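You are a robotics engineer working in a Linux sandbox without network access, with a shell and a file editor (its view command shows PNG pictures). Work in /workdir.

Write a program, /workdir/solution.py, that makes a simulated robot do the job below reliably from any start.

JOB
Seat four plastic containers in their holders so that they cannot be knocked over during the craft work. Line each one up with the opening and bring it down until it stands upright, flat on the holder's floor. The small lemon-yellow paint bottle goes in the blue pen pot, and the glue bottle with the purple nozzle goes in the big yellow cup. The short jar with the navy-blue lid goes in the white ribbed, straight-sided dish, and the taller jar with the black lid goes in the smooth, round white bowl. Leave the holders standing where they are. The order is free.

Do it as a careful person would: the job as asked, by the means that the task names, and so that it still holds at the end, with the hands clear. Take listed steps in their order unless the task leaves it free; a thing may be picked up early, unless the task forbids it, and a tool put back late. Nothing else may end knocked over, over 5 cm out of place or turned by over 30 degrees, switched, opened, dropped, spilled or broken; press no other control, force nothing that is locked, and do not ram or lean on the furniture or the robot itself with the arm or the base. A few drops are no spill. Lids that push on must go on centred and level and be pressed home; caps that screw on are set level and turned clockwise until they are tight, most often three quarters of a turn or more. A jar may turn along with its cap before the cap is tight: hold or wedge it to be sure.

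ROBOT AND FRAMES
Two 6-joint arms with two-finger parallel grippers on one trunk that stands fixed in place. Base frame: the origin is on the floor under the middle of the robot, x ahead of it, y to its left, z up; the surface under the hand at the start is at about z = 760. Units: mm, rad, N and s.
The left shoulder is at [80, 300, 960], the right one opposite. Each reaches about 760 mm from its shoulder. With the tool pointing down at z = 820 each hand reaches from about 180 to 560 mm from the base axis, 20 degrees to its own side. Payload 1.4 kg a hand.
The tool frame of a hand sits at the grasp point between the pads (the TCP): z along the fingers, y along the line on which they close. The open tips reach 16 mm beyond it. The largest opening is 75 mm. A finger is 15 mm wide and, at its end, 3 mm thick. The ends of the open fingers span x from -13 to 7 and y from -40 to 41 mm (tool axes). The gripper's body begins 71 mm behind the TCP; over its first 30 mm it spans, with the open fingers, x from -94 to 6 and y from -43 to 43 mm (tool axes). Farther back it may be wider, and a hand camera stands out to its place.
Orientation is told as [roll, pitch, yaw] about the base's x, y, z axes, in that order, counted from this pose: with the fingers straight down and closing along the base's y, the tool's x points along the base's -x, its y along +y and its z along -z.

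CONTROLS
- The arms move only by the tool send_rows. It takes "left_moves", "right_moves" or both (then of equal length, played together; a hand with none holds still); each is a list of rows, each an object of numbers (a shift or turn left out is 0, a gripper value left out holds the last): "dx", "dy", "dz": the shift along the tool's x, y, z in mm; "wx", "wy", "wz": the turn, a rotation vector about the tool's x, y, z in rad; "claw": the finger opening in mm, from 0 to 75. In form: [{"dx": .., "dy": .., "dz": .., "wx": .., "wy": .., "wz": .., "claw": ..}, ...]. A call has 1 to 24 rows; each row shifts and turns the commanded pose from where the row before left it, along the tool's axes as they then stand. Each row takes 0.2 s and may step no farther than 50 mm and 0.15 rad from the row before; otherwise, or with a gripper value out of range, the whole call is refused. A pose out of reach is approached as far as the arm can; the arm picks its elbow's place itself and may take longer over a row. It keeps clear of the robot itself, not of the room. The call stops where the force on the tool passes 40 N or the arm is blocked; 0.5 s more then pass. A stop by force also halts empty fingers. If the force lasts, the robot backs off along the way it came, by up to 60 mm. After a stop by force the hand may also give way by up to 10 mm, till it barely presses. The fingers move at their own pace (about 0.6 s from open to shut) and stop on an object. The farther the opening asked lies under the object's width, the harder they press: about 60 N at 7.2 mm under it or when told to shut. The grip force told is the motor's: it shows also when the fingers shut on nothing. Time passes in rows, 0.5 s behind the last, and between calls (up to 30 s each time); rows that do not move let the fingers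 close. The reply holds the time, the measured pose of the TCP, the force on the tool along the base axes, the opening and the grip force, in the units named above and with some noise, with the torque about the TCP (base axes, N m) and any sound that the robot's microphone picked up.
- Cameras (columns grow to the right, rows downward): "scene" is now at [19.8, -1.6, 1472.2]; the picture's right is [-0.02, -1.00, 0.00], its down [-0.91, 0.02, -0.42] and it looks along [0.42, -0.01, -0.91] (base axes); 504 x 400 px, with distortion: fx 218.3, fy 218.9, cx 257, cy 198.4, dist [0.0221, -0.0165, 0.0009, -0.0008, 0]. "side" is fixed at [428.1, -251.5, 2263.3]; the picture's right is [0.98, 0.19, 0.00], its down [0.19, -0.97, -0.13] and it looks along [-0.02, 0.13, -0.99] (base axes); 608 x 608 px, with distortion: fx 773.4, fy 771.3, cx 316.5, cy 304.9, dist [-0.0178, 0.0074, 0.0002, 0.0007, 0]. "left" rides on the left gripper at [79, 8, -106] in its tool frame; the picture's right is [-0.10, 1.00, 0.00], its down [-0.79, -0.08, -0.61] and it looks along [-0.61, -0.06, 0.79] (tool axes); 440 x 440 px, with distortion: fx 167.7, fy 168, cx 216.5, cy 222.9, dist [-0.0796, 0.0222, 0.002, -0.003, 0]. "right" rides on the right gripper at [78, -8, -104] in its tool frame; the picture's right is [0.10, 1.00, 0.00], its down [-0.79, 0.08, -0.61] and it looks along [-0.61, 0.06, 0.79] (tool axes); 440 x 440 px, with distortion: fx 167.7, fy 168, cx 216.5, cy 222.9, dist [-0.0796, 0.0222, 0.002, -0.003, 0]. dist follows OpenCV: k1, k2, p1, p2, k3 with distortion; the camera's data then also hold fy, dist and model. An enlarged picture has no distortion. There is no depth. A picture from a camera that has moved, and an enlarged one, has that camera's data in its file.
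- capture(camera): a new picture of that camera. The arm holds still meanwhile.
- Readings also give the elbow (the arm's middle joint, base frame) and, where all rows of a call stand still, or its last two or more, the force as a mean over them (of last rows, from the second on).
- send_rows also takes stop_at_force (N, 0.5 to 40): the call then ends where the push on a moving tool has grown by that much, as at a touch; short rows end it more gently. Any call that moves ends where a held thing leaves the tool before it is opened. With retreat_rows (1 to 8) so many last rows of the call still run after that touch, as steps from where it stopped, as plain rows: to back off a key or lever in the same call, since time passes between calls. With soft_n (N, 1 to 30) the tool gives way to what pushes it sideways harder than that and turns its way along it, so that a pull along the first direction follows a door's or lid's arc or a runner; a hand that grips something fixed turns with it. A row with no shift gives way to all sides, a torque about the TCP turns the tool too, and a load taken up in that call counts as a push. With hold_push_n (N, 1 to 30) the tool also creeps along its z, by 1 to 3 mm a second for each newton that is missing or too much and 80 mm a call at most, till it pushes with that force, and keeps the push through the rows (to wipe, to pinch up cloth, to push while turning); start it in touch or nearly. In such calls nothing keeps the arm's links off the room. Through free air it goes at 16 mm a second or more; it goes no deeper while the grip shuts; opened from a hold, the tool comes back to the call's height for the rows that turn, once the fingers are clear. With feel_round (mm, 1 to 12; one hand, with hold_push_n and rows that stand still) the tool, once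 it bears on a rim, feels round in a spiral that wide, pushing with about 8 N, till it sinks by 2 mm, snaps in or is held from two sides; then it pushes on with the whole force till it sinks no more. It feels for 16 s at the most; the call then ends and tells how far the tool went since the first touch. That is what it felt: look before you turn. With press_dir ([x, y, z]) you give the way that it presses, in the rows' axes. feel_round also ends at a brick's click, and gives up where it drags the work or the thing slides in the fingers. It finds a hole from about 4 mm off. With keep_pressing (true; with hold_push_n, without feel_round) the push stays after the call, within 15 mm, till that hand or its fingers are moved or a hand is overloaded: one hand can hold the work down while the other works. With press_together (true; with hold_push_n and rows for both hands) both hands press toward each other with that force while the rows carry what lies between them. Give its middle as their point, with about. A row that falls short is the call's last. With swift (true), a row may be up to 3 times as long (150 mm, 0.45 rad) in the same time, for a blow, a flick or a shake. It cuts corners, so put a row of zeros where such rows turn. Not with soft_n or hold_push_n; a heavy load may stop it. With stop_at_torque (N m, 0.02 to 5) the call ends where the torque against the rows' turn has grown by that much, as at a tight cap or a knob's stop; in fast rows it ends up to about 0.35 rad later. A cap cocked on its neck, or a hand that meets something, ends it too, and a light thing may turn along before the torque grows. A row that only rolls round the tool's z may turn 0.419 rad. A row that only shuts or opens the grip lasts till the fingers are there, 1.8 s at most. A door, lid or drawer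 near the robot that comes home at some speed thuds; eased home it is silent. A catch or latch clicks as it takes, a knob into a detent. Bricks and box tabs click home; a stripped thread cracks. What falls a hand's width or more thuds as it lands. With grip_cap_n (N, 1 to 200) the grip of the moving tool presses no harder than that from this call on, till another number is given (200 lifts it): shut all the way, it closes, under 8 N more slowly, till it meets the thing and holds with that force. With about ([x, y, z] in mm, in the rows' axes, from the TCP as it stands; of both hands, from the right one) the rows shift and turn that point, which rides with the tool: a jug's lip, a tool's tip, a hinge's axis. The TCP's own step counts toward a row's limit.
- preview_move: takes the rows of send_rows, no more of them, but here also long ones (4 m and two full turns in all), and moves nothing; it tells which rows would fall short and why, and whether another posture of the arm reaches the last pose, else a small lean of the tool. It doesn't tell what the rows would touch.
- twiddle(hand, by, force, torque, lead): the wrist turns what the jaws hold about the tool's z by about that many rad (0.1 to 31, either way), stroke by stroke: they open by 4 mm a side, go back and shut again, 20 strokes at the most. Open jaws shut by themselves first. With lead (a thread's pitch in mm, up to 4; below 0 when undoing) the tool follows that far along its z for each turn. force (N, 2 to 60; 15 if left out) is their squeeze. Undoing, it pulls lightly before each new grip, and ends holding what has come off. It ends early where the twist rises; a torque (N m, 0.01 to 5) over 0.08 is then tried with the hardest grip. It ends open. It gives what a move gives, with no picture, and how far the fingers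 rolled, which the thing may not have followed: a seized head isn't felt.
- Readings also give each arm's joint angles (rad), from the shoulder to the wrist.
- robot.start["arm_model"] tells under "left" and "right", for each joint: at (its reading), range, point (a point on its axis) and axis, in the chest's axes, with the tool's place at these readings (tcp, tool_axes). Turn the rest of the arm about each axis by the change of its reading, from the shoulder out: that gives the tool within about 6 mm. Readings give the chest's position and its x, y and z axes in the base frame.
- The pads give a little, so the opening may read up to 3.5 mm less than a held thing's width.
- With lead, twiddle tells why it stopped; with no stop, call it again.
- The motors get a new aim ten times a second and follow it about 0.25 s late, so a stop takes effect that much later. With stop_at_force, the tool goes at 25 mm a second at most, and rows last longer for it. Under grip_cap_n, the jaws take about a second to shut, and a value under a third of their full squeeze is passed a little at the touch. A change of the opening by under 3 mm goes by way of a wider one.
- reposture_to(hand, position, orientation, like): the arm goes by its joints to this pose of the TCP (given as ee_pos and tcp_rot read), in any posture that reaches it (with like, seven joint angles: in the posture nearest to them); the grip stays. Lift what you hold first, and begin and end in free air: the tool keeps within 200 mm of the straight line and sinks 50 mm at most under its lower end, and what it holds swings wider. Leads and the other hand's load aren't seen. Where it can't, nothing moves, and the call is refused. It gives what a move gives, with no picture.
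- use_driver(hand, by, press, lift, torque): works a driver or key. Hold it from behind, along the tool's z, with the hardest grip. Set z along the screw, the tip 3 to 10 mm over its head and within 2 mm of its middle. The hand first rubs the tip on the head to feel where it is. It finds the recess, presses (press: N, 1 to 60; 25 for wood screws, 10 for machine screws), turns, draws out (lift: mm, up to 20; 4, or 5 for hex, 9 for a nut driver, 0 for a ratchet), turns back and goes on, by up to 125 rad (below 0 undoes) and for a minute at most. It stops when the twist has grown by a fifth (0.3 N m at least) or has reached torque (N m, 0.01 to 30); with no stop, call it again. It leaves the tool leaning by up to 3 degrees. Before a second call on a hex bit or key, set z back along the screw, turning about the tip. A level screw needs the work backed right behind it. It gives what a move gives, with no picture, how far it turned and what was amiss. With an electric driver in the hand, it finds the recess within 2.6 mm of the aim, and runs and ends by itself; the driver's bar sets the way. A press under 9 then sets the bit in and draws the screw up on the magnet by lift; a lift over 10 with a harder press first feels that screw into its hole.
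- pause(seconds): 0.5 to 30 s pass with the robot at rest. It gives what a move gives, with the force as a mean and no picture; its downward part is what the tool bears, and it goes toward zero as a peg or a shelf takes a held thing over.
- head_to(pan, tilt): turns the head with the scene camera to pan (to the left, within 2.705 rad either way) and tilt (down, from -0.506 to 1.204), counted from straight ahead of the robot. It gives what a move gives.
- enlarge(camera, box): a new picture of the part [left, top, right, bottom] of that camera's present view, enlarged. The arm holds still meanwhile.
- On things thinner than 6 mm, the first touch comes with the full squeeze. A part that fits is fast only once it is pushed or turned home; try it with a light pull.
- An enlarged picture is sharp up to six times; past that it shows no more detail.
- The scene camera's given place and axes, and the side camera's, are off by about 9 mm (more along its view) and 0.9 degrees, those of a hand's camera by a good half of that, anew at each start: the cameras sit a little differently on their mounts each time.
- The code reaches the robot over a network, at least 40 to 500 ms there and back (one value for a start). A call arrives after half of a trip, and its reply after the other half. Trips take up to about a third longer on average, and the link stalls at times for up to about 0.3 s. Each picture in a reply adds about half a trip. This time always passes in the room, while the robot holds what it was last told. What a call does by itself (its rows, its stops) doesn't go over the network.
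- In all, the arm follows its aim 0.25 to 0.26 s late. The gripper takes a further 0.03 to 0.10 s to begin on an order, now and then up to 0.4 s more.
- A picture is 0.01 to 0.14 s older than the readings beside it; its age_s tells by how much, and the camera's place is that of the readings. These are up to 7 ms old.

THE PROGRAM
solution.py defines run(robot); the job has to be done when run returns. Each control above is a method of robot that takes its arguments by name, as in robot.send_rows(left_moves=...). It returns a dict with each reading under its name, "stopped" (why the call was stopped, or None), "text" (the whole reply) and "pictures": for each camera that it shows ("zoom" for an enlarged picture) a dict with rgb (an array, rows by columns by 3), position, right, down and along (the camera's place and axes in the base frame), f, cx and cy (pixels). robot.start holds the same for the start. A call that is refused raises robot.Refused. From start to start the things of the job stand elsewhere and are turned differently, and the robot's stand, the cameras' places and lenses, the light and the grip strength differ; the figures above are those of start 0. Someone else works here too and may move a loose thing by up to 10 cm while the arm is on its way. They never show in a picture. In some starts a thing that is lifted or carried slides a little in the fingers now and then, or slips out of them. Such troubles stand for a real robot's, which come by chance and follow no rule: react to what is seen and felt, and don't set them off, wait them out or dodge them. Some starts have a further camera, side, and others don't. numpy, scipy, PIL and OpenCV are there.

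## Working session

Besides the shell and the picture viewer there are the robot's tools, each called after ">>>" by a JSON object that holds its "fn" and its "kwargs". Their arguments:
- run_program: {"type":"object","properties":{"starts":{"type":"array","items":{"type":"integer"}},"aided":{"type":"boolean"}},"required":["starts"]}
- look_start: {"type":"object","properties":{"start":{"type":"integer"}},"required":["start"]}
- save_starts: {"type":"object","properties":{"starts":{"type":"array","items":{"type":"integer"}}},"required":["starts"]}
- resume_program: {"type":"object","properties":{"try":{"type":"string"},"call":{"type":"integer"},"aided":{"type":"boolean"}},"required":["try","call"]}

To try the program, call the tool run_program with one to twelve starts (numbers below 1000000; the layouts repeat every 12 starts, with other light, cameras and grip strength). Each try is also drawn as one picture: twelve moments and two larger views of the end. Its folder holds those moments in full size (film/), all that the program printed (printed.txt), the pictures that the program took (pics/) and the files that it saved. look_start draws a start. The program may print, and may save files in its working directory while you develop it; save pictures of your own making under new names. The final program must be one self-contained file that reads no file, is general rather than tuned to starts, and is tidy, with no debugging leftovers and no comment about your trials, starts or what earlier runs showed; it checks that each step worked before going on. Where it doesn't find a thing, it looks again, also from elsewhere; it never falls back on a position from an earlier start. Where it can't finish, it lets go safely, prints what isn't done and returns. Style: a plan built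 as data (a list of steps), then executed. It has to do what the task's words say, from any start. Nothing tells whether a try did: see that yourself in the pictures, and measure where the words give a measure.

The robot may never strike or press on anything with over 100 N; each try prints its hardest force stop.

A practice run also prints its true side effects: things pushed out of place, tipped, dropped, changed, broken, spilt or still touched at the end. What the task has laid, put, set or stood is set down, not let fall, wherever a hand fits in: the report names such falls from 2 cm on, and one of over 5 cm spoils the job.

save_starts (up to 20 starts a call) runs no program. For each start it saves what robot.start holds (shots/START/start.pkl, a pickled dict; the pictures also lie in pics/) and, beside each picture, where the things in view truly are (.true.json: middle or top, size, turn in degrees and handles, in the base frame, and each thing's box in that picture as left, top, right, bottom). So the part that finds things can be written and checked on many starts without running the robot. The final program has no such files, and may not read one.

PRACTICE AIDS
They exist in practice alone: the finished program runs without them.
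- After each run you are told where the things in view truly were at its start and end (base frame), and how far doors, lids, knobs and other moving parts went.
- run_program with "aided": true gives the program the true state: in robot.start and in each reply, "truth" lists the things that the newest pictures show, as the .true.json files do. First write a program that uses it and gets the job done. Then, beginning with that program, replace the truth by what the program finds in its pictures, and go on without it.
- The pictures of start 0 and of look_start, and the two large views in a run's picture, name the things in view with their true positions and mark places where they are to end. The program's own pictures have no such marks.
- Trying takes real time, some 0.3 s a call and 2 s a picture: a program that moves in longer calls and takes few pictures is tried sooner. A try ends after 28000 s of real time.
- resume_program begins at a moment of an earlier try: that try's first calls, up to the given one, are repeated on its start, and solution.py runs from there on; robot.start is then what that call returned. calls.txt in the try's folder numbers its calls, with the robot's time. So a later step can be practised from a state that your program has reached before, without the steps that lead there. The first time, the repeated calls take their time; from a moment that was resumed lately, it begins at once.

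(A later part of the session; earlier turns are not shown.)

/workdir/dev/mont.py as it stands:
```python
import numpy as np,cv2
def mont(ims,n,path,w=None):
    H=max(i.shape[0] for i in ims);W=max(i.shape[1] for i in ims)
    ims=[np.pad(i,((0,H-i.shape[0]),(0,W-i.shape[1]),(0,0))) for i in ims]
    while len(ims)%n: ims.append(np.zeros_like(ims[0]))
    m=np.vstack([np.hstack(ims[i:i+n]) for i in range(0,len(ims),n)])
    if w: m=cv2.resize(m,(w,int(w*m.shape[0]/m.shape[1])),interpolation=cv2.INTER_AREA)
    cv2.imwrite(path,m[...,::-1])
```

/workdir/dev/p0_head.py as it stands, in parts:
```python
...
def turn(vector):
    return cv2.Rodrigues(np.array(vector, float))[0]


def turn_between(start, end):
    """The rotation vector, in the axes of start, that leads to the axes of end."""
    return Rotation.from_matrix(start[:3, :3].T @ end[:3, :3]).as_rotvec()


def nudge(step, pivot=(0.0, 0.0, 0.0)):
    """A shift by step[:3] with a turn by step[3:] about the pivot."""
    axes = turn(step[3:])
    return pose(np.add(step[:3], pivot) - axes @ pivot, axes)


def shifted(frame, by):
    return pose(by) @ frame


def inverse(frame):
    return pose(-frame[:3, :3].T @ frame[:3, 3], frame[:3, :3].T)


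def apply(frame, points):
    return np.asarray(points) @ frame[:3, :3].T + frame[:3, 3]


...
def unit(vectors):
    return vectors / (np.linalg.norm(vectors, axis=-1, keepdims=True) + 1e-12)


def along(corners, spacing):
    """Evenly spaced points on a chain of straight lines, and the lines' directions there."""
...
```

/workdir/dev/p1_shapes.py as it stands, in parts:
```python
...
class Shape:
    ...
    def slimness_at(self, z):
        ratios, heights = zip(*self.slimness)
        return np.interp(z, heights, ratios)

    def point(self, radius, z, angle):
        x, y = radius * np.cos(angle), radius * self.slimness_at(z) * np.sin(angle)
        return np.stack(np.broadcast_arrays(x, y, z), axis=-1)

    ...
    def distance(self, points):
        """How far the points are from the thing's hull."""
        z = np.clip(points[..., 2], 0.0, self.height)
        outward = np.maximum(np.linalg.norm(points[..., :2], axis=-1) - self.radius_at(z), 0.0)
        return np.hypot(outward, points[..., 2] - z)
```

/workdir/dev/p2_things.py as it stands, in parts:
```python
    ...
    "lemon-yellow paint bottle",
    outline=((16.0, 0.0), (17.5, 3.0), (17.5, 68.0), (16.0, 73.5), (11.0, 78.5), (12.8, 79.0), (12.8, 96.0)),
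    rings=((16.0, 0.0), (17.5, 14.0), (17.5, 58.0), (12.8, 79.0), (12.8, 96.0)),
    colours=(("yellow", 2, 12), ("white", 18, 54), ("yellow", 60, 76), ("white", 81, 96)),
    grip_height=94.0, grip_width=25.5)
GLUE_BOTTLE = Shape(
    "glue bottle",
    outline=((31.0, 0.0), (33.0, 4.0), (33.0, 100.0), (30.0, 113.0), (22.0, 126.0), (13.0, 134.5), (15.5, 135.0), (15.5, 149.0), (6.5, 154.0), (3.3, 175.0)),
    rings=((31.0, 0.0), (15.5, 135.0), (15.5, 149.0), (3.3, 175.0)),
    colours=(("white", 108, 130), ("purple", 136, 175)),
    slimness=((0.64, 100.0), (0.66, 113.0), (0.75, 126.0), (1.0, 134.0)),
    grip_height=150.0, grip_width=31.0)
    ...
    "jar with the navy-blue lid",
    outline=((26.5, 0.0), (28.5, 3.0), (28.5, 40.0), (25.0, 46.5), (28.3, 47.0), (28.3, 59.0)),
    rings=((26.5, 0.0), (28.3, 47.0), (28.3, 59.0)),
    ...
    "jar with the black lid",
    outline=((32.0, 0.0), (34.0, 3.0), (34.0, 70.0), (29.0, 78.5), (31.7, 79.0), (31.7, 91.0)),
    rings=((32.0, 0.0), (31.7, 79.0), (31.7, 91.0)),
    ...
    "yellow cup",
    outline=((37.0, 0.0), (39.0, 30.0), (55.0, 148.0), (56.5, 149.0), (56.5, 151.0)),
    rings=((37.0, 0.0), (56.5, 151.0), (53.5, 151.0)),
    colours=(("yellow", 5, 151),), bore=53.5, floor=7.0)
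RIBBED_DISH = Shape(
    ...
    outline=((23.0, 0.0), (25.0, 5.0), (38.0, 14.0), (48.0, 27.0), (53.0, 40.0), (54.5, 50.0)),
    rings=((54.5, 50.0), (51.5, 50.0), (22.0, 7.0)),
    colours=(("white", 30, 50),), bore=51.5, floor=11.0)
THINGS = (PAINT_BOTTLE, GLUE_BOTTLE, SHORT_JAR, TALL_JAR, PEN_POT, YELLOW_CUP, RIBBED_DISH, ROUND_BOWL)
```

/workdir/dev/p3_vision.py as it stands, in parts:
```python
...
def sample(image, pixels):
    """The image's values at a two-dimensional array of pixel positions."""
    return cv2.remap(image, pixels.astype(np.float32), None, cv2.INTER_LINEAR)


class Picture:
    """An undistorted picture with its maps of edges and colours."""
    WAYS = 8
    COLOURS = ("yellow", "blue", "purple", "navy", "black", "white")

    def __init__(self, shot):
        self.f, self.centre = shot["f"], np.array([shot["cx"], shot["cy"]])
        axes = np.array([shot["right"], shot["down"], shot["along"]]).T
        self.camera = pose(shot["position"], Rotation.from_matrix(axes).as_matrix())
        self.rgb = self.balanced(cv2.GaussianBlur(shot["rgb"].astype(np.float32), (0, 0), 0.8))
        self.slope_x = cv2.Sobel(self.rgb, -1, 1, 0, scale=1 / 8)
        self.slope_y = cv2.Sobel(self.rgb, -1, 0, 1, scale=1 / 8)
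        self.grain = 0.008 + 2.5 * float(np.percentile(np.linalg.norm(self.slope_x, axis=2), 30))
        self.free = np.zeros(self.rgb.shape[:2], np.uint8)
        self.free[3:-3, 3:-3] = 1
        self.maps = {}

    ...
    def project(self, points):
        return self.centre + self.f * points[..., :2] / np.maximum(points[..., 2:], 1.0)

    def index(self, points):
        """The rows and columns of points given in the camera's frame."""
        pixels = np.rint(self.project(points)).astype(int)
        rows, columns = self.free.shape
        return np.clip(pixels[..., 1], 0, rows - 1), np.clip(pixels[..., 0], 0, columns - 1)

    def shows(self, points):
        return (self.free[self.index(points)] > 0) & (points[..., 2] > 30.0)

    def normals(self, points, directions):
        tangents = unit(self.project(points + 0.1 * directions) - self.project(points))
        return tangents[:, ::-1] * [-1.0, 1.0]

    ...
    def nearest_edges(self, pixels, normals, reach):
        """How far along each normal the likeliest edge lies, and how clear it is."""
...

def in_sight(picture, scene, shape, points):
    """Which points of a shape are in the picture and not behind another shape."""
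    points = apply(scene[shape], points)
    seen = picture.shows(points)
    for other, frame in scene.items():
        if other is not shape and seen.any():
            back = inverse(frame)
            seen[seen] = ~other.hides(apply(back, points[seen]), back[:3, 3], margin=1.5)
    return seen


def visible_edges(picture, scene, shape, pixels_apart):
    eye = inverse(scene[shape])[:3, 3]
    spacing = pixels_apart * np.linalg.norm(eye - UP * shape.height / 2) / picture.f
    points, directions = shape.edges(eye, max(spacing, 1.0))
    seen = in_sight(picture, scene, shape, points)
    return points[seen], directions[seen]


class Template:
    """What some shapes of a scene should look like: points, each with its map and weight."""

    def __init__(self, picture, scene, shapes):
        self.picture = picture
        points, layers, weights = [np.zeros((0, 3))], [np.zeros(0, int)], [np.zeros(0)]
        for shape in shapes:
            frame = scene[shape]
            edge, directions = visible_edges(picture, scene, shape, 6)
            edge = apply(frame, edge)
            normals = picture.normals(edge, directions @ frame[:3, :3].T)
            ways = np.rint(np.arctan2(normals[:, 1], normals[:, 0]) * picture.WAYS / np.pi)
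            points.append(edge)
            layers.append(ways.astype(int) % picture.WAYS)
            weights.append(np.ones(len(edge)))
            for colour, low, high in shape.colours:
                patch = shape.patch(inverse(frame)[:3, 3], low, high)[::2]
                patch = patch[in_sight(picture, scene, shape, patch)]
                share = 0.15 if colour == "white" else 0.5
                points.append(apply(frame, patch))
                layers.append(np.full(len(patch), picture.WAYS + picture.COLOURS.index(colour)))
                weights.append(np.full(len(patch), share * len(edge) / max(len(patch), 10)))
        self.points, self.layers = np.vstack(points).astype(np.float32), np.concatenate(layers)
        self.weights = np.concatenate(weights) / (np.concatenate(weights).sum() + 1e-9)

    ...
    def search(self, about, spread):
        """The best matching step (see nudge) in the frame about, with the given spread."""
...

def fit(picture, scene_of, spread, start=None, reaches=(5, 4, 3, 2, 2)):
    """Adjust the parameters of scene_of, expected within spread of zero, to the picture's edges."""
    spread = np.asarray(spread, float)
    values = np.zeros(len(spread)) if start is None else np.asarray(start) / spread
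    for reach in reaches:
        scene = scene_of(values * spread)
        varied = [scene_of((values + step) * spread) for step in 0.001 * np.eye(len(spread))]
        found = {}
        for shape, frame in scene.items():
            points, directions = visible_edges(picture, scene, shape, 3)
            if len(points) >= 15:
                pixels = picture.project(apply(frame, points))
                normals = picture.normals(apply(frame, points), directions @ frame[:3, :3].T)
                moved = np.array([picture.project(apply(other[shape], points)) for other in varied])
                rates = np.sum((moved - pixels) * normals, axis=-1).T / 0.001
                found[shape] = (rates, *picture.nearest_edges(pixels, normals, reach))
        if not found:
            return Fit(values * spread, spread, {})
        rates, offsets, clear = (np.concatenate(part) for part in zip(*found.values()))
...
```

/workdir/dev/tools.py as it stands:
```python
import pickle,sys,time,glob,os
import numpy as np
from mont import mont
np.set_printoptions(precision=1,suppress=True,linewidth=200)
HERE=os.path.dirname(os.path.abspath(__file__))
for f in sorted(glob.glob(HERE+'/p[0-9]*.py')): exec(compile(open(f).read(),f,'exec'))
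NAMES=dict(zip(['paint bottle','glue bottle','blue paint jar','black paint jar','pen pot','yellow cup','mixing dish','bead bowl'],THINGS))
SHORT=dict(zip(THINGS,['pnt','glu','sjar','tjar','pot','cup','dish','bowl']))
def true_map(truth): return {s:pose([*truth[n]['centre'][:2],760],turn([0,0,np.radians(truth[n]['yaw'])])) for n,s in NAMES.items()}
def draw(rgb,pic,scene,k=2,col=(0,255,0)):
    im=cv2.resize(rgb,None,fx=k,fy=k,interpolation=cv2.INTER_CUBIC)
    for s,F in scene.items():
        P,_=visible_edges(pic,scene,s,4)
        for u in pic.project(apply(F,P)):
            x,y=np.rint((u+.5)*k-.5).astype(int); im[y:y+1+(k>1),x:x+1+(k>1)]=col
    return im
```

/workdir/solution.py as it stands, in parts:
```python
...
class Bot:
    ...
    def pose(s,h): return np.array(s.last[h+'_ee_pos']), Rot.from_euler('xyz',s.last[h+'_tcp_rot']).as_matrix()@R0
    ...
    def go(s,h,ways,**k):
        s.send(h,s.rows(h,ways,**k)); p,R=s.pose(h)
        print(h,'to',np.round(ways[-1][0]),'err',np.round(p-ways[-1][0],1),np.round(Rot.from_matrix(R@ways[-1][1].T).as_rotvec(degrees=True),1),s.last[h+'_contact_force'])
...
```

View /workdir/v/a.png

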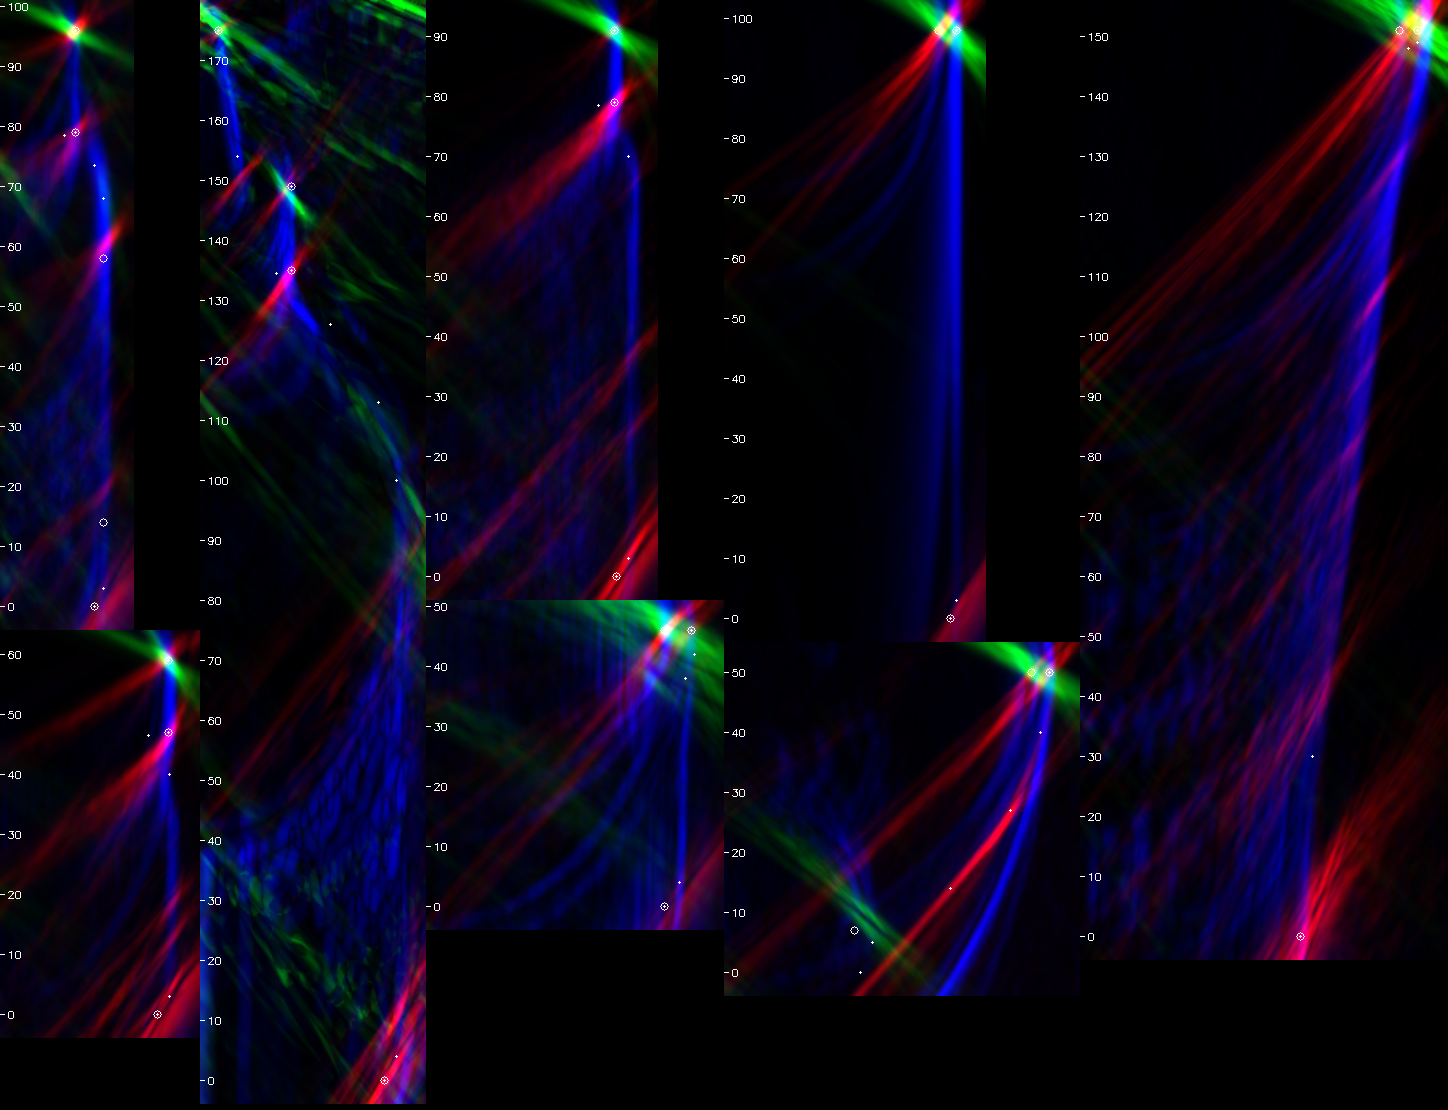

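```bash
cd /workdir/dev; python3 - <<'E'
s=open('p2_things.py').read()
s=s.replace("(17.5, 14.0), (17.5, 58.0)","(17.5, 18.5), (17.5, 60.0)").replace('("yellow", 2, 12), ("white", 18, 54), ("yellow", 60, 76)','("yellow", 3, 17), ("white", 21, 57), ("yellow", 62, 76)')
s=s.replace("(33.0, 100.0), (30.0, 113.0), (22.0, 126.0), (13.0, 134.5), (15.5, 135.0), (15.5, 149.0), (6.5, 154.0), (3.3, 175.0)","(33.0, 90.0), (31.5, 102.0), (26.5, 113.0), (18.0, 125.0), (13.5, 133.5), (15.5, 134.0), (15.2, 147.5), (6.5, 152.0), (3.3, 174.5)").replace("(15.5, 135.0), (15.5, 149.0), (3.3, 175.0)","(15.5, 134.0), (15.2, 147.5), (3.3, 174.5)")
s=s.replace("(39.0, 30.0), (55.0, 148.0), (56.5, 149.0), (56.5, 151.0)","(39.0, 34.0), (40.5, 38.0), (56.0, 148.0), (57.3, 149.0), (57.3, 151.0)").replace("(56.5, 151.0), (53.5, 151.0)","(57.3, 151.0), (55.0, 151.0)").replace("bore=53.5","bore=55.0")
s=s.replace("(28.5, 40.0), (25.0, 46.5)","(28.5, 36.0), (25.0, 46.5)").replace("(34.0, 70.0)","(34.0, 67.0)")
s=s.replace("(22.0, 7.0)","(23.0, 9.5)")
open('p2_things.py','w').write(s)
E
cat > bundle.py <<'E'
from tools import *
import re
D=[d for f in sys.argv[1:] for d in pickle.load(open(f,'rb'))]
S={v:k for k,v in SHORT.items()}
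par={};n=0
for s in THINGS:
    V=list(s.outline)+[r for r in s.rings if r not in s.outline]
    par[s]=dict(V=np.array(V),V0=np.array(V),ri=[V.index(r) for r in s.rings],o=n,no=len(s.outline),sl=np.array(s.slimness)); n+=2*len(V)
ns=n;n+=len(GLUE_BOTTLE.slimness)
for it,reach in enumerate([4,3,3,2,2,2,2]):
    H=np.zeros((n,n));g=np.zeros(n);sup={}
    for shot,free,sc,su in D:
        pic=Picture(shot);pic.free=free
        scene={S[k]:v for k,v in sc.items()};Js=[];Jc=[];of=[];cl=[]
        nl=6+6*len(scene)
        for q,(s,F) in enumerate(scene.items()):
            if su.get(SHORT[s],0)<0.3: continue
            P,T=visible_edges(pic,scene,s,3)
            if len(P)<15: continue
            Pc=apply(F,P);u=pic.project(Pc);N=pic.normals(Pc,T@F[:3,:3].T)
            o,c=pic.nearest_edges(u,N,reach)
            G=np.stack([np.sum((pic.project(Pc+.01*e)-u)*N,1)/.01 for e in np.eye(3)],1);Go=G@F[:3,:3]
            k=s.slimness_at(P[:,2]);r=np.hypot(P[:,0],P[:,1]/k);z=P[:,2]
            gr=np.sum(Go[:,:2]*P[:,:2],1)/r;gz=Go[:,2];p=par[s];V=p['V']
            W=np.zeros((len(P),len(V)))
            for j in range(p['no']): W[:,j]=np.interp(z,V[:p['no'],1],np.eye(p['no'])[j])
            for j in p['ri']:
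                m=(abs(z-V[j,1])<1e-6)&(abs(r-V[j,0])<1e-6);W[m]=np.eye(len(V))[j]
                if m.any(): sup.setdefault((s,j),[]).extend((c*np.exp(-o**2/2))[m])
            sup.setdefault((s,-1),[]).extend(c*np.exp(-o**2/2))
            J=np.zeros((len(P),n));J[:,p['o']:p['o']+2*len(V):2]=W*gr[:,None];J[:,p['o']+1:p['o']+2*len(V):2]=W*gz[:,None]
            if s.oval:
                for j in range(len(s.slimness)-1): J[:,ns+j]=np.interp(z,p['sl'][:,1],np.eye(len(s.slimness))[j])*Go[:,1]*P[:,1]/k*.03
            L=np.zeros((len(P),nl));held=su.get('held')==SHORT[s]
            if not held: L[:,:6]=np.c_[G*10,np.cross(Pc,G)*.05]
            L[:,6+6*q:12+6*q]=np.c_[Go,np.cross(P,Go)]*([3,3,3,.03,.03,.03] if held else [.1,.1,0,0,0,.005])
            Js.append(J);Jc.append(L);of.append(o);cl.append(c)
        if not Js: continue
        Js,Jc,of,cl=map(np.concatenate,(Js,Jc,of,cl));x=np.zeros(nl)
        for _ in range(5):
            w=cl/(1+((of-Jc@x)/(.6*reach))**2)**2;A=(Jc.T*w)@Jc+np.eye(nl);x=np.linalg.solve(A,(Jc.T*w)@of)
        for q,k in enumerate(sc):
            if su.get('held')==k: sc[k]=sc[k]@nudge(x[6+6*q:12+6*q]*[3,3,3,.03,.03,.03])
            else: sc[k]=nudge(x[:6]*[10,10,10,.05,.05,.05])@sc[k]
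        B=(Js.T*w)@Jc;H+=(Js.T*w)@Js-B@np.linalg.solve(A,B.T);g+=(Js.T*w)@(of-Jc@x)
    pr=np.full(n,4.);d0=np.zeros(n)
    for s,p in par.items():
        d0[p['o']:p['o']+p['V'].size]=(p['V0']-p['V']).ravel();pr[p['o']+1]=1e6;pr[p['o']+2*p['no']-1]=500
    dx=np.linalg.solve(H+np.diag(pr+3),g+pr*d0)
    for s,p in par.items():
        p['V']=V=p['V']+dx[p['o']:p['o']+p['V'].size].reshape(-1,2)
        for j in range(p['no']-2,0,-1): V[j,1]=min(V[j,1],V[j+1,1]-.3)
        V[1,1]=max(V[1,1],.5);V[0,1]=0
        s.outline=tuple(map(tuple,V[:p['no']]));s.rings=tuple(tuple(V[j]) for j in p['ri'])
        if s.bore: s.bore=min(r for r,z in s.rings if z>s.height-3)
        if s.oval: p['sl'][:,0]+=dx[ns:]*.03;s.slimness=tuple(map(tuple,p['sl']))
    print(it,' '.join('%s %.2f'%(SHORT[s],np.mean(sup[s,-1])) for s in THINGS))
src=open('p2_things.py').read()
f=lambda t,k=1:'('+', '.join(f'({a:.{k}f}, {b:.1f})' for a,b in t)+')'
for s in THINGS:
    print(SHORT[s],f(s.outline),'\n   ',f(s.rings),[round(float(np.mean(sup.get((s,j),[0]))),2) for j in par[s]['ri']])
    i=src.index('"'+s.name+'"');t=src[i:]
    t=re.sub(r'outline=.*,\n','outline='+f(s.outline)+',\n',t,count=1);t=re.sub(r'rings=.*,\n','rings='+f(s.rings)+',\n',t,count=1)
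    if s.oval: t=re.sub(r'slimness=.*,\n','slimness='+f(s.slimness,2)+',\n',t,count=1);print(f(s.slimness,2))
    if s.bore: t=re.sub(r'bore=[0-9.]*','bore=%.1f'%s.bore,t,count=1)
    src=src[:i]+t
open('p2_things.py','w').write(src)
E
python3 t1.py >/dev/null; python3 bundle.py fits.pkl; python3 t1.py
```

```text
0 pnt 0.66 glu 0.44 sjar 0.68 tjar 0.69 pot 0.70 cup 0.55 dish 0.59 bowl 0.62
1 pnt 0.68 glu 0.51 sjar 0.70 tjar 0.73 pot 0.73 cup 0.58 dish 0.61 bowl 0.63
2 pnt 0.72 glu 0.55 sjar 0.73 tjar 0.75 pot 0.75 cup 0.61 dish 0.62 bowl 0.64
3 pnt 0.72 glu 0.59 sjar 0.75 tjar 0.76 pot 0.76 cup 0.63 dish 0.64 bowl 0.65
4 pnt 0.72 glu 0.60 sjar 0.75 tjar 0.76 pot 0.76 cup 0.64 dish 0.65 bowl 0.66
5 pnt 0.72 glu 0.62 sjar 0.75 tjar 0.76 pot 0.76 cup 0.66 dish 0.65 bowl 0.66
6 pnt 0.73 glu 0.63 sjar 0.75 tjar 0.76 pot 0.76 cup 0.68 dish 0.65 bowl 0.66
pnt ((15.6, 0.0), (17.6, 3.3), (17.6, 67.7), (15.9, 73.5), (11.0, 78.4), (12.7, 79.9), (12.3, 96.0)) 
    ((15.6, 0.0), (17.5, 19.5), (17.8, 61.1), (12.7, 79.9), (12.3, 96.0)) [0.48, 0.7, 0.9, 0.76, 0.84]
glu ((31.1, 0.0), (33.7, 4.2), (34.2, 90.4), (31.6, 101.3), (25.1, 112.2), (18.2, 125.2), (13.5, 132.8), (14.7, 133.1), (14.4, 148.1), (6.5, 152.0), (3.2, 174.5)) 
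    ((31.1, 0.0), (14.7, 133.1), (14.4, 148.1), (3.2, 174.5)) [0.57, 0.85, 0.74, 0.56]
((0.64, 100.0), (0.65, 113.0), (0.79, 126.0), (1.00, 134.0))
sjar ((26.0, 0.0), (28.9, 3.6), (28.5, 35.8), (24.9, 46.5), (28.4, 47.1), (27.8, 59.0)) 
    ((26.0, 0.0), (28.4, 47.1), (27.8, 59.0)) [0.43, 0.8, 0.82]
tjar ((31.5, 0.0), (34.0, 3.8), (34.5, 66.9), (29.1, 78.5), (31.6, 79.2), (31.1, 91.0)) 
    ((31.5, 0.0), (31.6, 79.2), (31.1, 91.0)) [0.58, 0.84, 0.81]
pot ((38.1, 0.0), (38.7, 2.9), (38.8, 98.0)) 
    ((38.1, 0.0), (38.8, 98.0), (36.3, 98.5)) [0.66, 0.78, 0.76]
cup ((35.2, 0.0), (37.5, 34.1), (38.1, 38.4), (55.3, 148.1), (57.8, 149.1), (57.2, 150.9)) 
    ((35.2, 0.0), (57.2, 150.9), (55.7, 151.3)) [0.68, 0.72, 0.65]
dish ((40.8, 0.0), (43.0, 3.8), (43.7, 37.9), (45.7, 42.1), (44.1, 45.9)) 
    ((40.8, 0.0), (44.1, 45.9), (40.6, 46.8)) [0.5, 0.57, 0.84]
bowl ((23.0, 0.0), (25.2, 4.7), (38.0, 13.9), (48.0, 26.7), (53.4, 40.1), (54.4, 50.0)) 
    ((54.4, 50.0), (51.7, 50.6), (23.0, 9.1)) [0.62, 0.7, 0.56]
right pnt [-5.2  4.8  5.1] [-0.1 -0.   0.8] pnt 0.71 sjar 0.76 tjar 0.78 pot 0.81 dish 0.67 bowl 0.71 0.6s
right pnt [-5.3  4.8  5.2] [-0.1 -0.   1. ] pnt 0.80 sjar 0.74 tjar 0.77 pot 0.80 dish 0.67 bowl 0.70 0.6s
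right pnt [-5.4  5.6  5.1] [-0.1 -0.1  1. ] pnt 0.77 sjar 0.70 tjar 0.74 pot 0.71 dish 0.66 bowl 0.67 0.7s
right pot [-4.6  4.9  6.3] [0.3 0.4 0.7] glu 0.58 pot 0.71 dish 0.70 0.8s
right pot [-3.8  5.   5.5] [ 0.3 -0.   0.6] glu 0.47 pot 0.80 dish 0.69 0.8s
right pot [-3.7  5.3  4.9] [ 0.3 -0.   0.5] glu 0.19 pot 0.75 dish 0.70 0.7s
right glu [-3.9  4.   6. ] [0.5 0.4 0.8] glu 0.58 pot 0.76 cup 0.78 dish 0.59 0.9s
right glu [-3.4  4.4  5.3] [0.4 0.2 0.7] glu 0.65 pot 0.77 cup 0.73 dish 0.46 0.8s
right glu [-3.2  4.3  5.7] [0.6 0.3 0.7] glu 0.68 pot 0.77 cup 0.63 0.4s
right cup [-2.1  3.5  7.7] [ 0.2 -0.7  0.1] glu 0.67 pot 0.79 cup 0.75 0.5s
right cup [-2.7  2.8  7.5] [ 0.2 -0.5  0.1] glu 0.68 cup 0.80 0.6s
right cup [-2.8  4.5  7.4] [ 0.2 -0.4 -0.1] glu 0.70 cup 0.81 0.6s
left sjar [-2.4  0.5 10.1] [1.3 0.9 1.3] pnt 0.71 glu 0.51 sjar 0.79 pot 0.70 cup 0.74 dish 0.70 bowl 0.61 0.8s
left sjar [-1.   0.6  8.6] [1.1 0.8 1.3] pnt 0.66 glu 0.60 sjar 0.73 pot 0.71 dish 0.72 bowl 0.62 0.8s
left sjar [-1.2  0.6  8.8] [1.1 0.8 1.3] pnt 0.52 glu 0.48 sjar 0.69 pot 0.74 dish 0.78 bowl 0.52 0.6s
left dish [-0.7  0.9  6.5] [0.6 0.1 1.4] pot 0.75 dish 0.73 0.4s
left dish [-1.   1.5  8.8] [1.2 0.8 1.2] sjar 0.99 pot 0.81 dish 0.67 0.5s
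left dish [-1.   0.8  7.2] [-1.   0.7 -1.2] pot 0.01 dish 0.60 0.4s
left tjar [-2.6 -2.2 11. ] [0.9 1.2 1.6] tjar 0.81 dish 0.50 bowl 0.66 0.4s
left tjar [-0.8 -3.9  9.6] [0.8 0.8 2.1] tjar 0.82 bowl 0.60 0.5s
left tjar [-0.9 -2.8  8.5] [0.6 0.6 1.8] tjar 0.76 bowl 0.57 0.8s
left bowl [-2.3 -1.2 10.1] [1.1 1.  1.5] sjar 0.81 tjar 0.82 pot 0.77 dish 0.68 bowl 0.71 0.9s
left bowl [-0.2 -3.   8. ] [0.8 1.  1.5] sjar 0.70 tjar 0.71 dish 0.75 bowl 0.73 0.6s
left bowl [-0.1 -2.   8. ] [0.9 0.8 1.5] sjar 0.73 tjar 0.60 dish 0.75 bowl 0.68 0.6s
right pot [-3.2 -1.9  2.3] [ 0.5 -0.   1.7] glu 0.78 pot 0.65 cup 0.30 dish 0.60 0.4s
```

```bash
cd /workdir/dev; cat > p4_survey.py <<'E'
# ---------------------------------------------------------------- finding things on the table

WORK_AREA = ((300.0, 740.0), (-560.0, 580.0))
FOUND = 0.42            # the least share of a thing's outline that must show for it to count as seen


def standing(x, y, heading=0.0):
    return pose((x, y, TABLE_Z), turn(UP * heading))


def seen_from(camera, places):
    back = inverse(camera)
    return {shape: back @ frame for shape, frame in places.items()}


def scan(picture, camera, shape, others, area=WORK_AREA):
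    """The pose on the table at which a thing best matches the picture, with the score."""
    cell, step = 100.0, 4.0
    offsets = np.arange(-cell / 2, cell / 2, step)
    shifts = np.array([(x, y, 0.0) for x in offsets for y in offsets])
    moves = np.tile(np.eye(4), (len(shifts), 1, 1))
    moves[:, :3, 3] = shifts @ camera[:3, :3]
    headings = np.arange(3) * np.pi / 3 if shape.oval else [0.0]
    best = (0.0, None)
    for x in np.arange(area[0][0], area[0][1], cell) + cell / 2:
        for y in np.arange(area[1][0], area[1][1], cell) + cell / 2:
            for heading in headings:
                frame = standing(x, y, heading)
                template = Template(picture, seen_from(camera, {shape: frame}), [shape], whole=True)
                scores = template.scores(moves, 4)
                for other, place in others.items():
                    gaps = np.linalg.norm((frame[:3, 3] + shifts - place[:3, 3])[:, :2], axis=1)
                    scores[gaps < 0.7 * (shape.radius + other.radius)] = 0.0
                if scores.max() > best[0]:
                    best = (float(scores.max()), shifted(frame, shifts[scores.argmax()]))
    return best


def pin_down(picture, camera, shape, frame, others):
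    """A roughly known thing's exact pose on the table, with the share of its outline found."""
    spread = np.array([4.0, 4.0, 0.01, 1e-4, 1e-4, 0.25 if shape.oval else 1e-4])
    results = []
    for heading in np.arange(8) * np.pi / 8 if shape.oval else [0.0]:
        start = frame @ pose(axes=turn(UP * heading))
        result = fit(picture, lambda step: seen_from(camera, {**others, shape: start @ nudge(step)}),
                     spread, shapes=[shape])
        results.append((result.support.get(shape, 0.0), start @ nudge(result.values)))
    return max(results, key=lambda result: result[0])


def mosaic(shots):
    """One picture made of enlargements that a camera took from the same place."""
    f = min(shot["f"] for shot in shots)
    corners = np.array([(np.array(corner) - (shot["cx"], shot["cy"])) * f / shot["f"]
                        for shot in shots for corner in ((0, 0), shot["rgb"].shape[1::-1])])
    low, size = corners.min(axis=0), np.ptp(corners, axis=0).astype(int)
    grid = np.dstack(np.meshgrid(np.arange(size[0]), np.arange(size[1]))) + low
    total, weight = 0.0, 0.0
    for shot in shots:
        limits = np.array(shot["rgb"].shape[1::-1]) - 1
        pixels = grid * shot["f"] / f + (shot["cx"], shot["cy"])
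        depth = np.minimum(pixels, limits - pixels)
        share = np.exp(np.clip(depth, -200.0, 30.0).sum(axis=2, keepdims=True) / 4)
        total = total + share * sample(shot["rgb"].astype(np.float32), np.clip(pixels, 0, limits))
        weight = weight + share
    return {**shots[0], "rgb": total / weight, "f": f, "cx": -low[0], "cy": -low[1]}


def head_picture(robot, pan, tilt):
    """A sharp, wide picture from the head camera."""
    robot.head_to(pan=pan, tilt=tilt)
    lens = robot.start["pictures"]["scene"]
    limits = np.tile(lens["rgb"].shape[1::-1], 2)
    shots = []
    for middle in (-0.55, 0.0, 0.55):
        box = np.array([middle - 0.38, -0.32, middle + 0.38, 0.28]) * lens["f"] + [lens["cx"], lens["cy"]] * 2
        box = [int(edge) for edge in np.clip(box, 0, limits)]
        shots.append(robot.enlarge(camera="scene", box=box)["pictures"]["zoom"])
    return Picture(mosaic(shots))


E
python3 - <<'E'
s=open('p3_vision.py').read()
s=s.replace('''def in_sight(picture, scene, shape, points):
    """Which points of a shape are in the picture and not behind another shape."""
    points = apply(scene[shape], points)
    seen = picture.shows(points)
''','''def in_sight(picture, scene, shape, points, whole=False):
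    """Which points of a shape are not behind another shape and, unless whole, in the picture."""
    points = apply(scene[shape], points)
    seen = picture.shows(points) | whole
''')
s=s.replace("def visible_edges(picture, scene, shape, pixels_apart):","def visible_edges(picture, scene, shape, pixels_apart, whole=False):").replace("seen = in_sight(picture, scene, shape, points)\n","seen = in_sight(picture, scene, shape, points, whole)\n")
s=s.replace("def __init__(self, picture, scene, shapes):","def __init__(self, picture, scene, shapes, whole=False):").replace("visible_edges(picture, scene, shape, 6)","visible_edges(picture, scene, shape, 5, whole)").replace("in_sight(picture, scene, shape, patch)]","in_sight(picture, scene, shape, patch, whole)]")
s=s.replace("def fit(picture, scene_of, spread, start=None, reaches=(5, 4, 3, 2, 2)):","def fit(picture, scene_of, spread, start=None, shapes=None):").replace("for reach in reaches:","for reach in (5, 4, 3, 2, 2):").replace("""        for shape, frame in scene.items():
            points, directions = visible_edges(picture, scene, shape, 3)
""","""        for shape in scene if shapes is None else shapes:
            frame = scene[shape]
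            points, directions = visible_edges(picture, scene, shape, 3)
""")
open('p3_vision.py','w').write(s)
E
cat > p5_arm.py <<'E'
# ---------------------------------------------------------------- the arms

class Trouble(Exception):
    """A step did not work."""


WIDE_OPEN = 75.0
TOOL_DOWN = np.diag([-1.0, 1.0, -1.0])
HAND_VIEW = [80, 0, 360, 280]


class Fingers:
    """The outline of both fingers in the tool frame, as the hand's camera sees it."""
    INNER = ((3.0, 0.0, 17.0), (-4.0, 0.0, 16.5), (-14.0, 0.0, 5.0), (-20.5, 0.0, -2.5), (-26.0, 0.4, -11.0),
             (-32.0, 0.8, -19.0), (-38.5, 1.3, -26.0))
    OUTER = ((7.0, 2.7, 15.5), (7.0, 5.4, 2.0), (7.0, 6.6, -6.0), (7.0, 10.7, -20.0), (7.0, 15.3, -31.0),
             (7.0, 23.0, -49.0))
    END = ((6.0, 0.0, 16.5), (7.0, 2.7, 15.5))
    ROOT = ((7.0, 25.0, -57.0), (7.0, 25.0, -70.0), (-47.0, 0.0, -70.0), (-47.0, 0.0, -33.0))
    height, colours = 0.0, ()

    def __init__(self, opening):
        self.opening = opening

    def both(self, points):
        return [(np.array(points) + [0.0, self.opening / 2, 0.0]) * [1, side, 1] for side in (-1, 1)]

    def edges(self, _eye, spacing):
        lines = [along(line, spacing) for part in (self.INNER, self.OUTER) for line in self.both(part)]
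        lines += [along(line, 0.4) for line in self.both(self.END)]
        return tuple(np.vstack(part) for part in zip(*lines))

    def blank_out(self, picture, mount):
        for finger in self.both(self.INNER + self.OUTER + self.ROOT):
            hull = cv2.convexHull(picture.project(apply(inverse(mount), finger)).astype(np.int32))
            cv2.fillConvexPoly(picture.free, hull, 0)
            cv2.polylines(picture.free, [hull], True, 0, 7)

    def balls(self):
        """Balls (x, y, z, radius) that enclose the fingers, the gripper, its camera and the wrist."""
        balls = [(86, 0, -113, 25), (55, 0, -120, 13), (30, 0, -125, 13), (5, 0, -130, 13),
                 (-44, 0, -130, 36), (-44, 0, -175, 48), (-44, 0, -235, 60)]
        for side in (-1, 1):
            balls += [(x, side * (self.opening / 2 + y), z, radius) for x, y, z, radius in
                      ((1, 4, 11, 6), (0, 7, -4, 8), (-2, 10, -22, 11), (-22, 10, -20, 11),
                       (-5, 15, -44, 16), (-10, 10, -65, 21), (-45, 10, -62, 21), (-75, 10, -68, 21))]
            balls += [(-15, side * 22, -88, 28), (-70, side * 22, -88, 30)]
        return np.array(balls, float)


def enclosing_balls(shape, frame):
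    """Small balls (x, y, z, radius) all over a thing that has the given pose."""
    levels, _ = along(((0.0, 0.0),) + shape.outline, 12.0)
    angles = np.arange(12) * np.pi / 6
    points = [(radius * np.cos(a), radius * np.sin(a), z) for radius, z in levels for a in angles]
    return np.c_[apply(frame, points), np.full(len(points), 2.0)]


def clearance(tools, balls, places):
    """For each tool pose, the least distance of the balls it carries from the table and the things."""
    tools = np.asarray(tools)
    centres = balls[:, :3] @ tools[:, :3, :3].transpose(0, 2, 1) + tools[:, None, :3, 3]
    gaps = [centres[..., 2] - TABLE_Z]
    gaps += [shape.distance(apply(inverse(frame), centres)) for shape, frame in places.items()]
    return (np.min(gaps, axis=0) - balls[:, 3]).min(axis=1)


class Arm:
    """One arm. Its methods take true tool poses; the readings differ from them by the slack."""
    UPPER_ARM, FOREARM, FOREARM_BEND, WRIST, SHOULDER_OFFSET = 264.0, 252.2, 0.2402, 74.0, 20.0
    WRIST_IN_TOOL = (-44.0, 0.0, -166.3)

    def __init__(self, robot, name):
        self.robot, self.name = robot, name
        self.state = robot.start
        first, second = np.array(self.state["arm_model"][name]["point"][:2]) + self.state["chest position"]
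        self.base = np.array([first[0], first[1], second[2]])
        self.side = np.sign(self.base[1])
        self.aim = self.reading()
        self.told_mount = inverse(self.aim) @ camera_pose(self.state["pictures"][name])
        self.mount = self.told_mount
        self.slack = np.zeros(6)
        self.last_look = None       # the true pose at which the slack was last measured
        self.load, self.load_pose = None, None

    # Where the hand is.

    def reading(self):
        axes = Rotation.from_euler("xyz", self.state[f"{self.name}_tcp_rot"]).as_matrix()
        return pose(self.state[f"{self.name}_ee_pos"], axes @ TOOL_DOWN)

    @staticmethod
    def with_slack(frame, slack):
        return pose(frame[:3, 3] + slack[:3], frame[:3, :3] @ turn(slack[3:]))

    def tool(self):
        return self.with_slack(self.reading(), self.slack)

    def opening(self):
        return self.state[f"{self.name}_opening"]

    def force(self):
        return np.array(self.state[f"{self.name}_contact_force"])

    # Where it can go.

    def bearing(self, point):
        return np.arctan2(point[1] - self.base[1], point[0] - self.base[0])

    def leaning(self, point, tilt, swing=0.0):
        """The tool at a point, leaning outward by tilt and swung off the arm's plane by swing."""
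        return pose(point, turn(UP * (self.bearing(point) + swing)) @ turn((0, -tilt, 0)) @ TOOL_DOWN)

    def parked(self, bearing=1.1, tilt=0.6):
        return self.leaning(self.base + turn(UP * bearing * self.side) @ (260.0, 0.0, 80.0), tilt)

    def spare_reach(self, tool):
        """About how many mm the pose lies within the arm's reach; negative beyond it."""
        tool = self.with_slack(tool, -self.slack)
        wrist = apply(tool, self.WRIST_IN_TOOL)
        plane = turn(UP * self.bearing(wrist)).T
        axes, wrist = plane @ tool[:3, :3], plane @ (wrist - self.base)
        ahead = unit(axes[::2, 2])
        joint = wrist[::2] - self.WRIST * ahead - (self.SHOULDER_OFFSET, 0.0)
        span = np.linalg.norm(joint)
        fold = (span ** 2 + self.FOREARM ** 2 - self.UPPER_ARM ** 2) / (2 * span * self.FOREARM)
        forearm = np.arctan2(joint[1], joint[0]) - np.arccos(np.clip(fold, -1, 1)) - self.FOREARM_BEND
        pitch = forearm - np.arctan2(ahead[1], ahead[0])
        roll = np.arccos(np.clip(axes[::2, 0] @ (ahead[1], -ahead[0]), -1, 1))
        return min(self.UPPER_ARM + self.FOREARM - 5.0 - span, span - 120.0, wrist[0] - 80.0,
                   200 * (1.51 - abs(pitch)), 200 * (1.3 - abs(np.arcsin(axes[1, 2]))), 200 * (2.0 - roll))

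    def sweep(self, start, end, stride):
        """Poses from start to end, at most stride apart, on an arc about the shoulder."""
        bearings = np.array([self.bearing(start[:3, 3]), self.bearing(end[:3, 3])])
        first, last = (inverse(pose(self.base, turn(UP * bearing))) @ frame
                       for bearing, frame in zip(bearings, (start, end)))
        shift, twist, arc = last[:3, 3] - first[:3, 3], turn_between(first, last), np.diff(bearings)[0]
        length = max(np.hypot(np.linalg.norm(shift), arc * max(first[0, 3], last[0, 3])),
                     300.0 * (np.linalg.norm(twist) + abs(arc)))
        count = int(length / stride) + 1
        return [pose(self.base, turn(UP * (bearings[0] + arc * share)))
                @ pose(first[:3, 3] + shift * share, first[:3, :3] @ turn(twist * share))
                for share in np.arange(1, count + 1) / count]

    def path(self, stations, stride):
        return [frame for start, end in zip(stations, stations[1:]) for frame in self.sweep(start, end, stride)]

    def balls(self):
        balls = Fingers(self.opening()).balls()
        return np.vstack([balls, enclosing_balls(self.load, self.load_pose)]) if self.load else balls

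    def drawn_in(self, frame, by):
        return shifted(frame, -by * unit((frame[:3, 3] - self.base) * [1, 1, 0]))

    def route(self, goal, places):
        """Stations on a short way to the goal that stays in reach and clear of the things."""
        start, balls = self.tool(), self.balls()
        least = min(10.0, clearance([start, goal], balls, places).min() - 3.0)
        least_reach = min(0.0, self.spare_reach(start) - 1.0)
        best = (np.inf, None)
        for level in max(start[2, 3], goal[2, 3]) + np.arange(0.0, 200.0, 20.0):
            for slant, detour in ((0.0, 0.0), (0.8, 0.0), (0.0, 90.0), (0.8, 90.0), (0.0, 170.0)):
                out, back = (self.drawn_in(shifted(frame, UP * (level - frame[2, 3])), slant * (level - frame[2, 3]))
                             for frame in (start, goal))
                crossing = self.sweep(out, back, 15.0)
                stations = [out, self.drawn_in(crossing[len(crossing) // 2], detour), back, goal]
                frames = np.array(self.path([start] + stations, 15.0))
                gaps = clearance(frames, balls, places)
                cost = len(frames) + np.sum(np.maximum(28.0 - gaps, 0.0) ** 2) / 40
                if cost < best[0] and gaps.min() >= least and min(map(self.spare_reach, frames)) >= least_reach:
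                    best = (cost, stations)
        if best[1] is None:
            raise Trouble(f"the {self.name} hand has no clear way")
        return best[1]

    # Moving.

    def send(self, rows, **options):
        self.state = self.robot.send_rows(**{f"{self.name}_moves": rows}, **options)
        if self.state["stopped"] or f"{self.name} hand out of reach" in self.state["text"]:
            self.aim = self.reading()
        return self.state["stopped"]

    def command(self, aims, stride, **options):
        """Lead the commanded pose through the aims. Gives the reason of a stop, or None."""
        frames = self.path([self.aim] + aims, stride)
        rows = [dict(zip(("dx", "dy", "dz", "wx", "wy", "wz"),
                         map(float, np.r_[(inverse(start) @ end)[:3, 3], turn_between(start, end)])))
                for start, end in zip([self.aim] + frames, frames)]
        self.aim = frames[-1]
        for first in range(0, len(rows), 24):
            if self.send(rows[first:first + 24], **options):
                break
        return self.state["stopped"]

    def follow(self, stations):
        """Move through free air."""
        aims = [self.with_slack(frame, -self.slack) for frame in stations]
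        stopped = self.command(aims, 20.0 if self.load else 35.0)
        if stopped:
            raise Trouble(f"the {self.name} hand was stopped: {stopped}")

    def edge_to(self, goal, **options):
        """A short, slow move that also makes up for how far the soft arm trails its command."""
        goal, reading = self.with_slack(goal, -self.slack), self.reading()
        trail = np.clip(self.aim[:3, 3] - reading[:3, 3], -20.0, 20.0)
        twist = np.clip(turn_between(reading, self.aim), -0.05, 0.05)
        return self.command([self.with_slack(goal, np.r_[trail, twist])], 6.0, **options)

    def set_fingers(self, opening):
        self.send([{"claw": float(min(opening, WIDE_OPEN))}, {}])

    # Its camera.

    def picture(self, box=None):
        return Picture(self.robot.enlarge(camera=self.name, box=box or HAND_VIEW)["pictures"]["zoom"])

    def find_mount(self):
        """Measure where the camera sits on the hand, from the open fingers in its picture."""
        picture, fingers = self.picture([120, 130, 320, 330]), Fingers(self.opening())
        camera = inverse(self.told_mount)
        spread = np.array([4.0, 4.0, 4.0, 0.006, 0.006, 0.006])
        start = Template(picture, {fingers: camera}, [fingers]).search(np.eye(4), spread)
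        result = fit(picture, lambda step: {fingers: nudge(step) @ camera}, spread, start)
        trace("mount", self.name, result.values[:3], np.degrees(result.values[3:]), result.support.get(fingers))
        if result.support.get(fingers, 0.0) < 0.5:
            return False
        self.mount = inverse(nudge(result.values) @ camera)
        return True


E
python3 - <<'E'
s=open('p3_vision.py').read()
s=s.replace('''        axes = np.array([shot["right"], shot["down"], shot["along"]]).T
        self.camera = pose(shot["position"], Rotation.from_matrix(axes).as_matrix())
''','''        self.camera = camera_pose(shot)
''').replace('''class Picture:''','''def camera_pose(shot):
    axes = np.array([shot["right"], shot["down"], shot["along"]]).T
    return pose(shot["position"], Rotation.from_matrix(axes).as_matrix())


class Picture:''')
open('p3_vision.py','w').write(s)
E
cat > debug.py <<'E'


# ---- development only
import pickle as _pk, time as _tm
np.set_printoptions(precision=1, suppress=True, linewidth=200)
_SH = dict(zip(THINGS, ['pnt', 'glu', 'sjar', 'tjar', 'pot', 'cup', 'dish', 'bowl']))
_NM = dict(zip(['paint bottle', 'glue bottle', 'blue paint jar', 'black paint jar', 'pen pot', 'yellow cup', 'mixing dish', 'bead bowl'], _SH.values()))
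_LOG, _TXT, _FITS = [], [], []


def _fmt(a):
    if isinstance(a, Shape): return _SH[a]
    if isinstance(a, dict): return ' '.join(f'{_fmt(k)}={_fmt(v)}' for k, v in a.items())
    if isinstance(a, (float, np.floating)): return '%.2f' % a
    return str(a)


def trace(*a): _TXT.append(f'[{len(_LOG)}] ' + ' '.join(map(_fmt, a)))


def trace_fit(picture, scene, support, held=None):
    _FITS.append((len(_LOG), np.packbits(picture.free), {_SH[s]: v for s, v in scene.items()}, {**{_SH[s]: v for s, v in support.items()}, 'held': _SH.get(held)}))


class _Rec:
    def __init__(s, r): s._r = r; s.start = r.start; s.Refused = r.Refused; s._t = {}; s._note(r.start)
    def _note(s, r):
        for t in r.get('truth', []):
            n = _NM.get(t['name'])
            if n:
                v = (t['centre'], t['tilt'])
                if s._t.get(n, v) != v: trace('      TRUE', n, *v)
                s._t[n] = v
    def __getattr__(s, n):
        def call(**k):
            r = getattr(s._r, n)(**k)
            _LOG.append((n, k, r)); s._note(r)
            if r.get('stopped'): trace('      STOP', r['stopped'])
            for l in r['text'].split('\n'):
                if any(w in l for w in ('reach', 'sound', 'heard')): trace('      TEXT', l[:150])
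            return r
        return call


_run = run


def run(robot):
    try: _run(_Rec(robot))
    finally:
        open('trace.txt', 'w').write('\n'.join(_TXT) + '\n')
        _pk.dump((robot.start, _LOG, _FITS), open('log.pkl', 'wb'))
E
cat p[0-5]*.py > ../solution.py; cat >> ../solution.py <<'E'
def run(robot):
    for n in ('left','right'):
        a=Arm(robot,n); a.follow([shifted(a.tool(),(-8,0,105)),a.parked()]); a.find_mount()
    head_picture(robot,0.0,0.95)
E
cat debug.py >> ../solution.py; df -h /workdir | tail -1
```

```text
/dev/vda        252G  1.6G   80G   2% /
```

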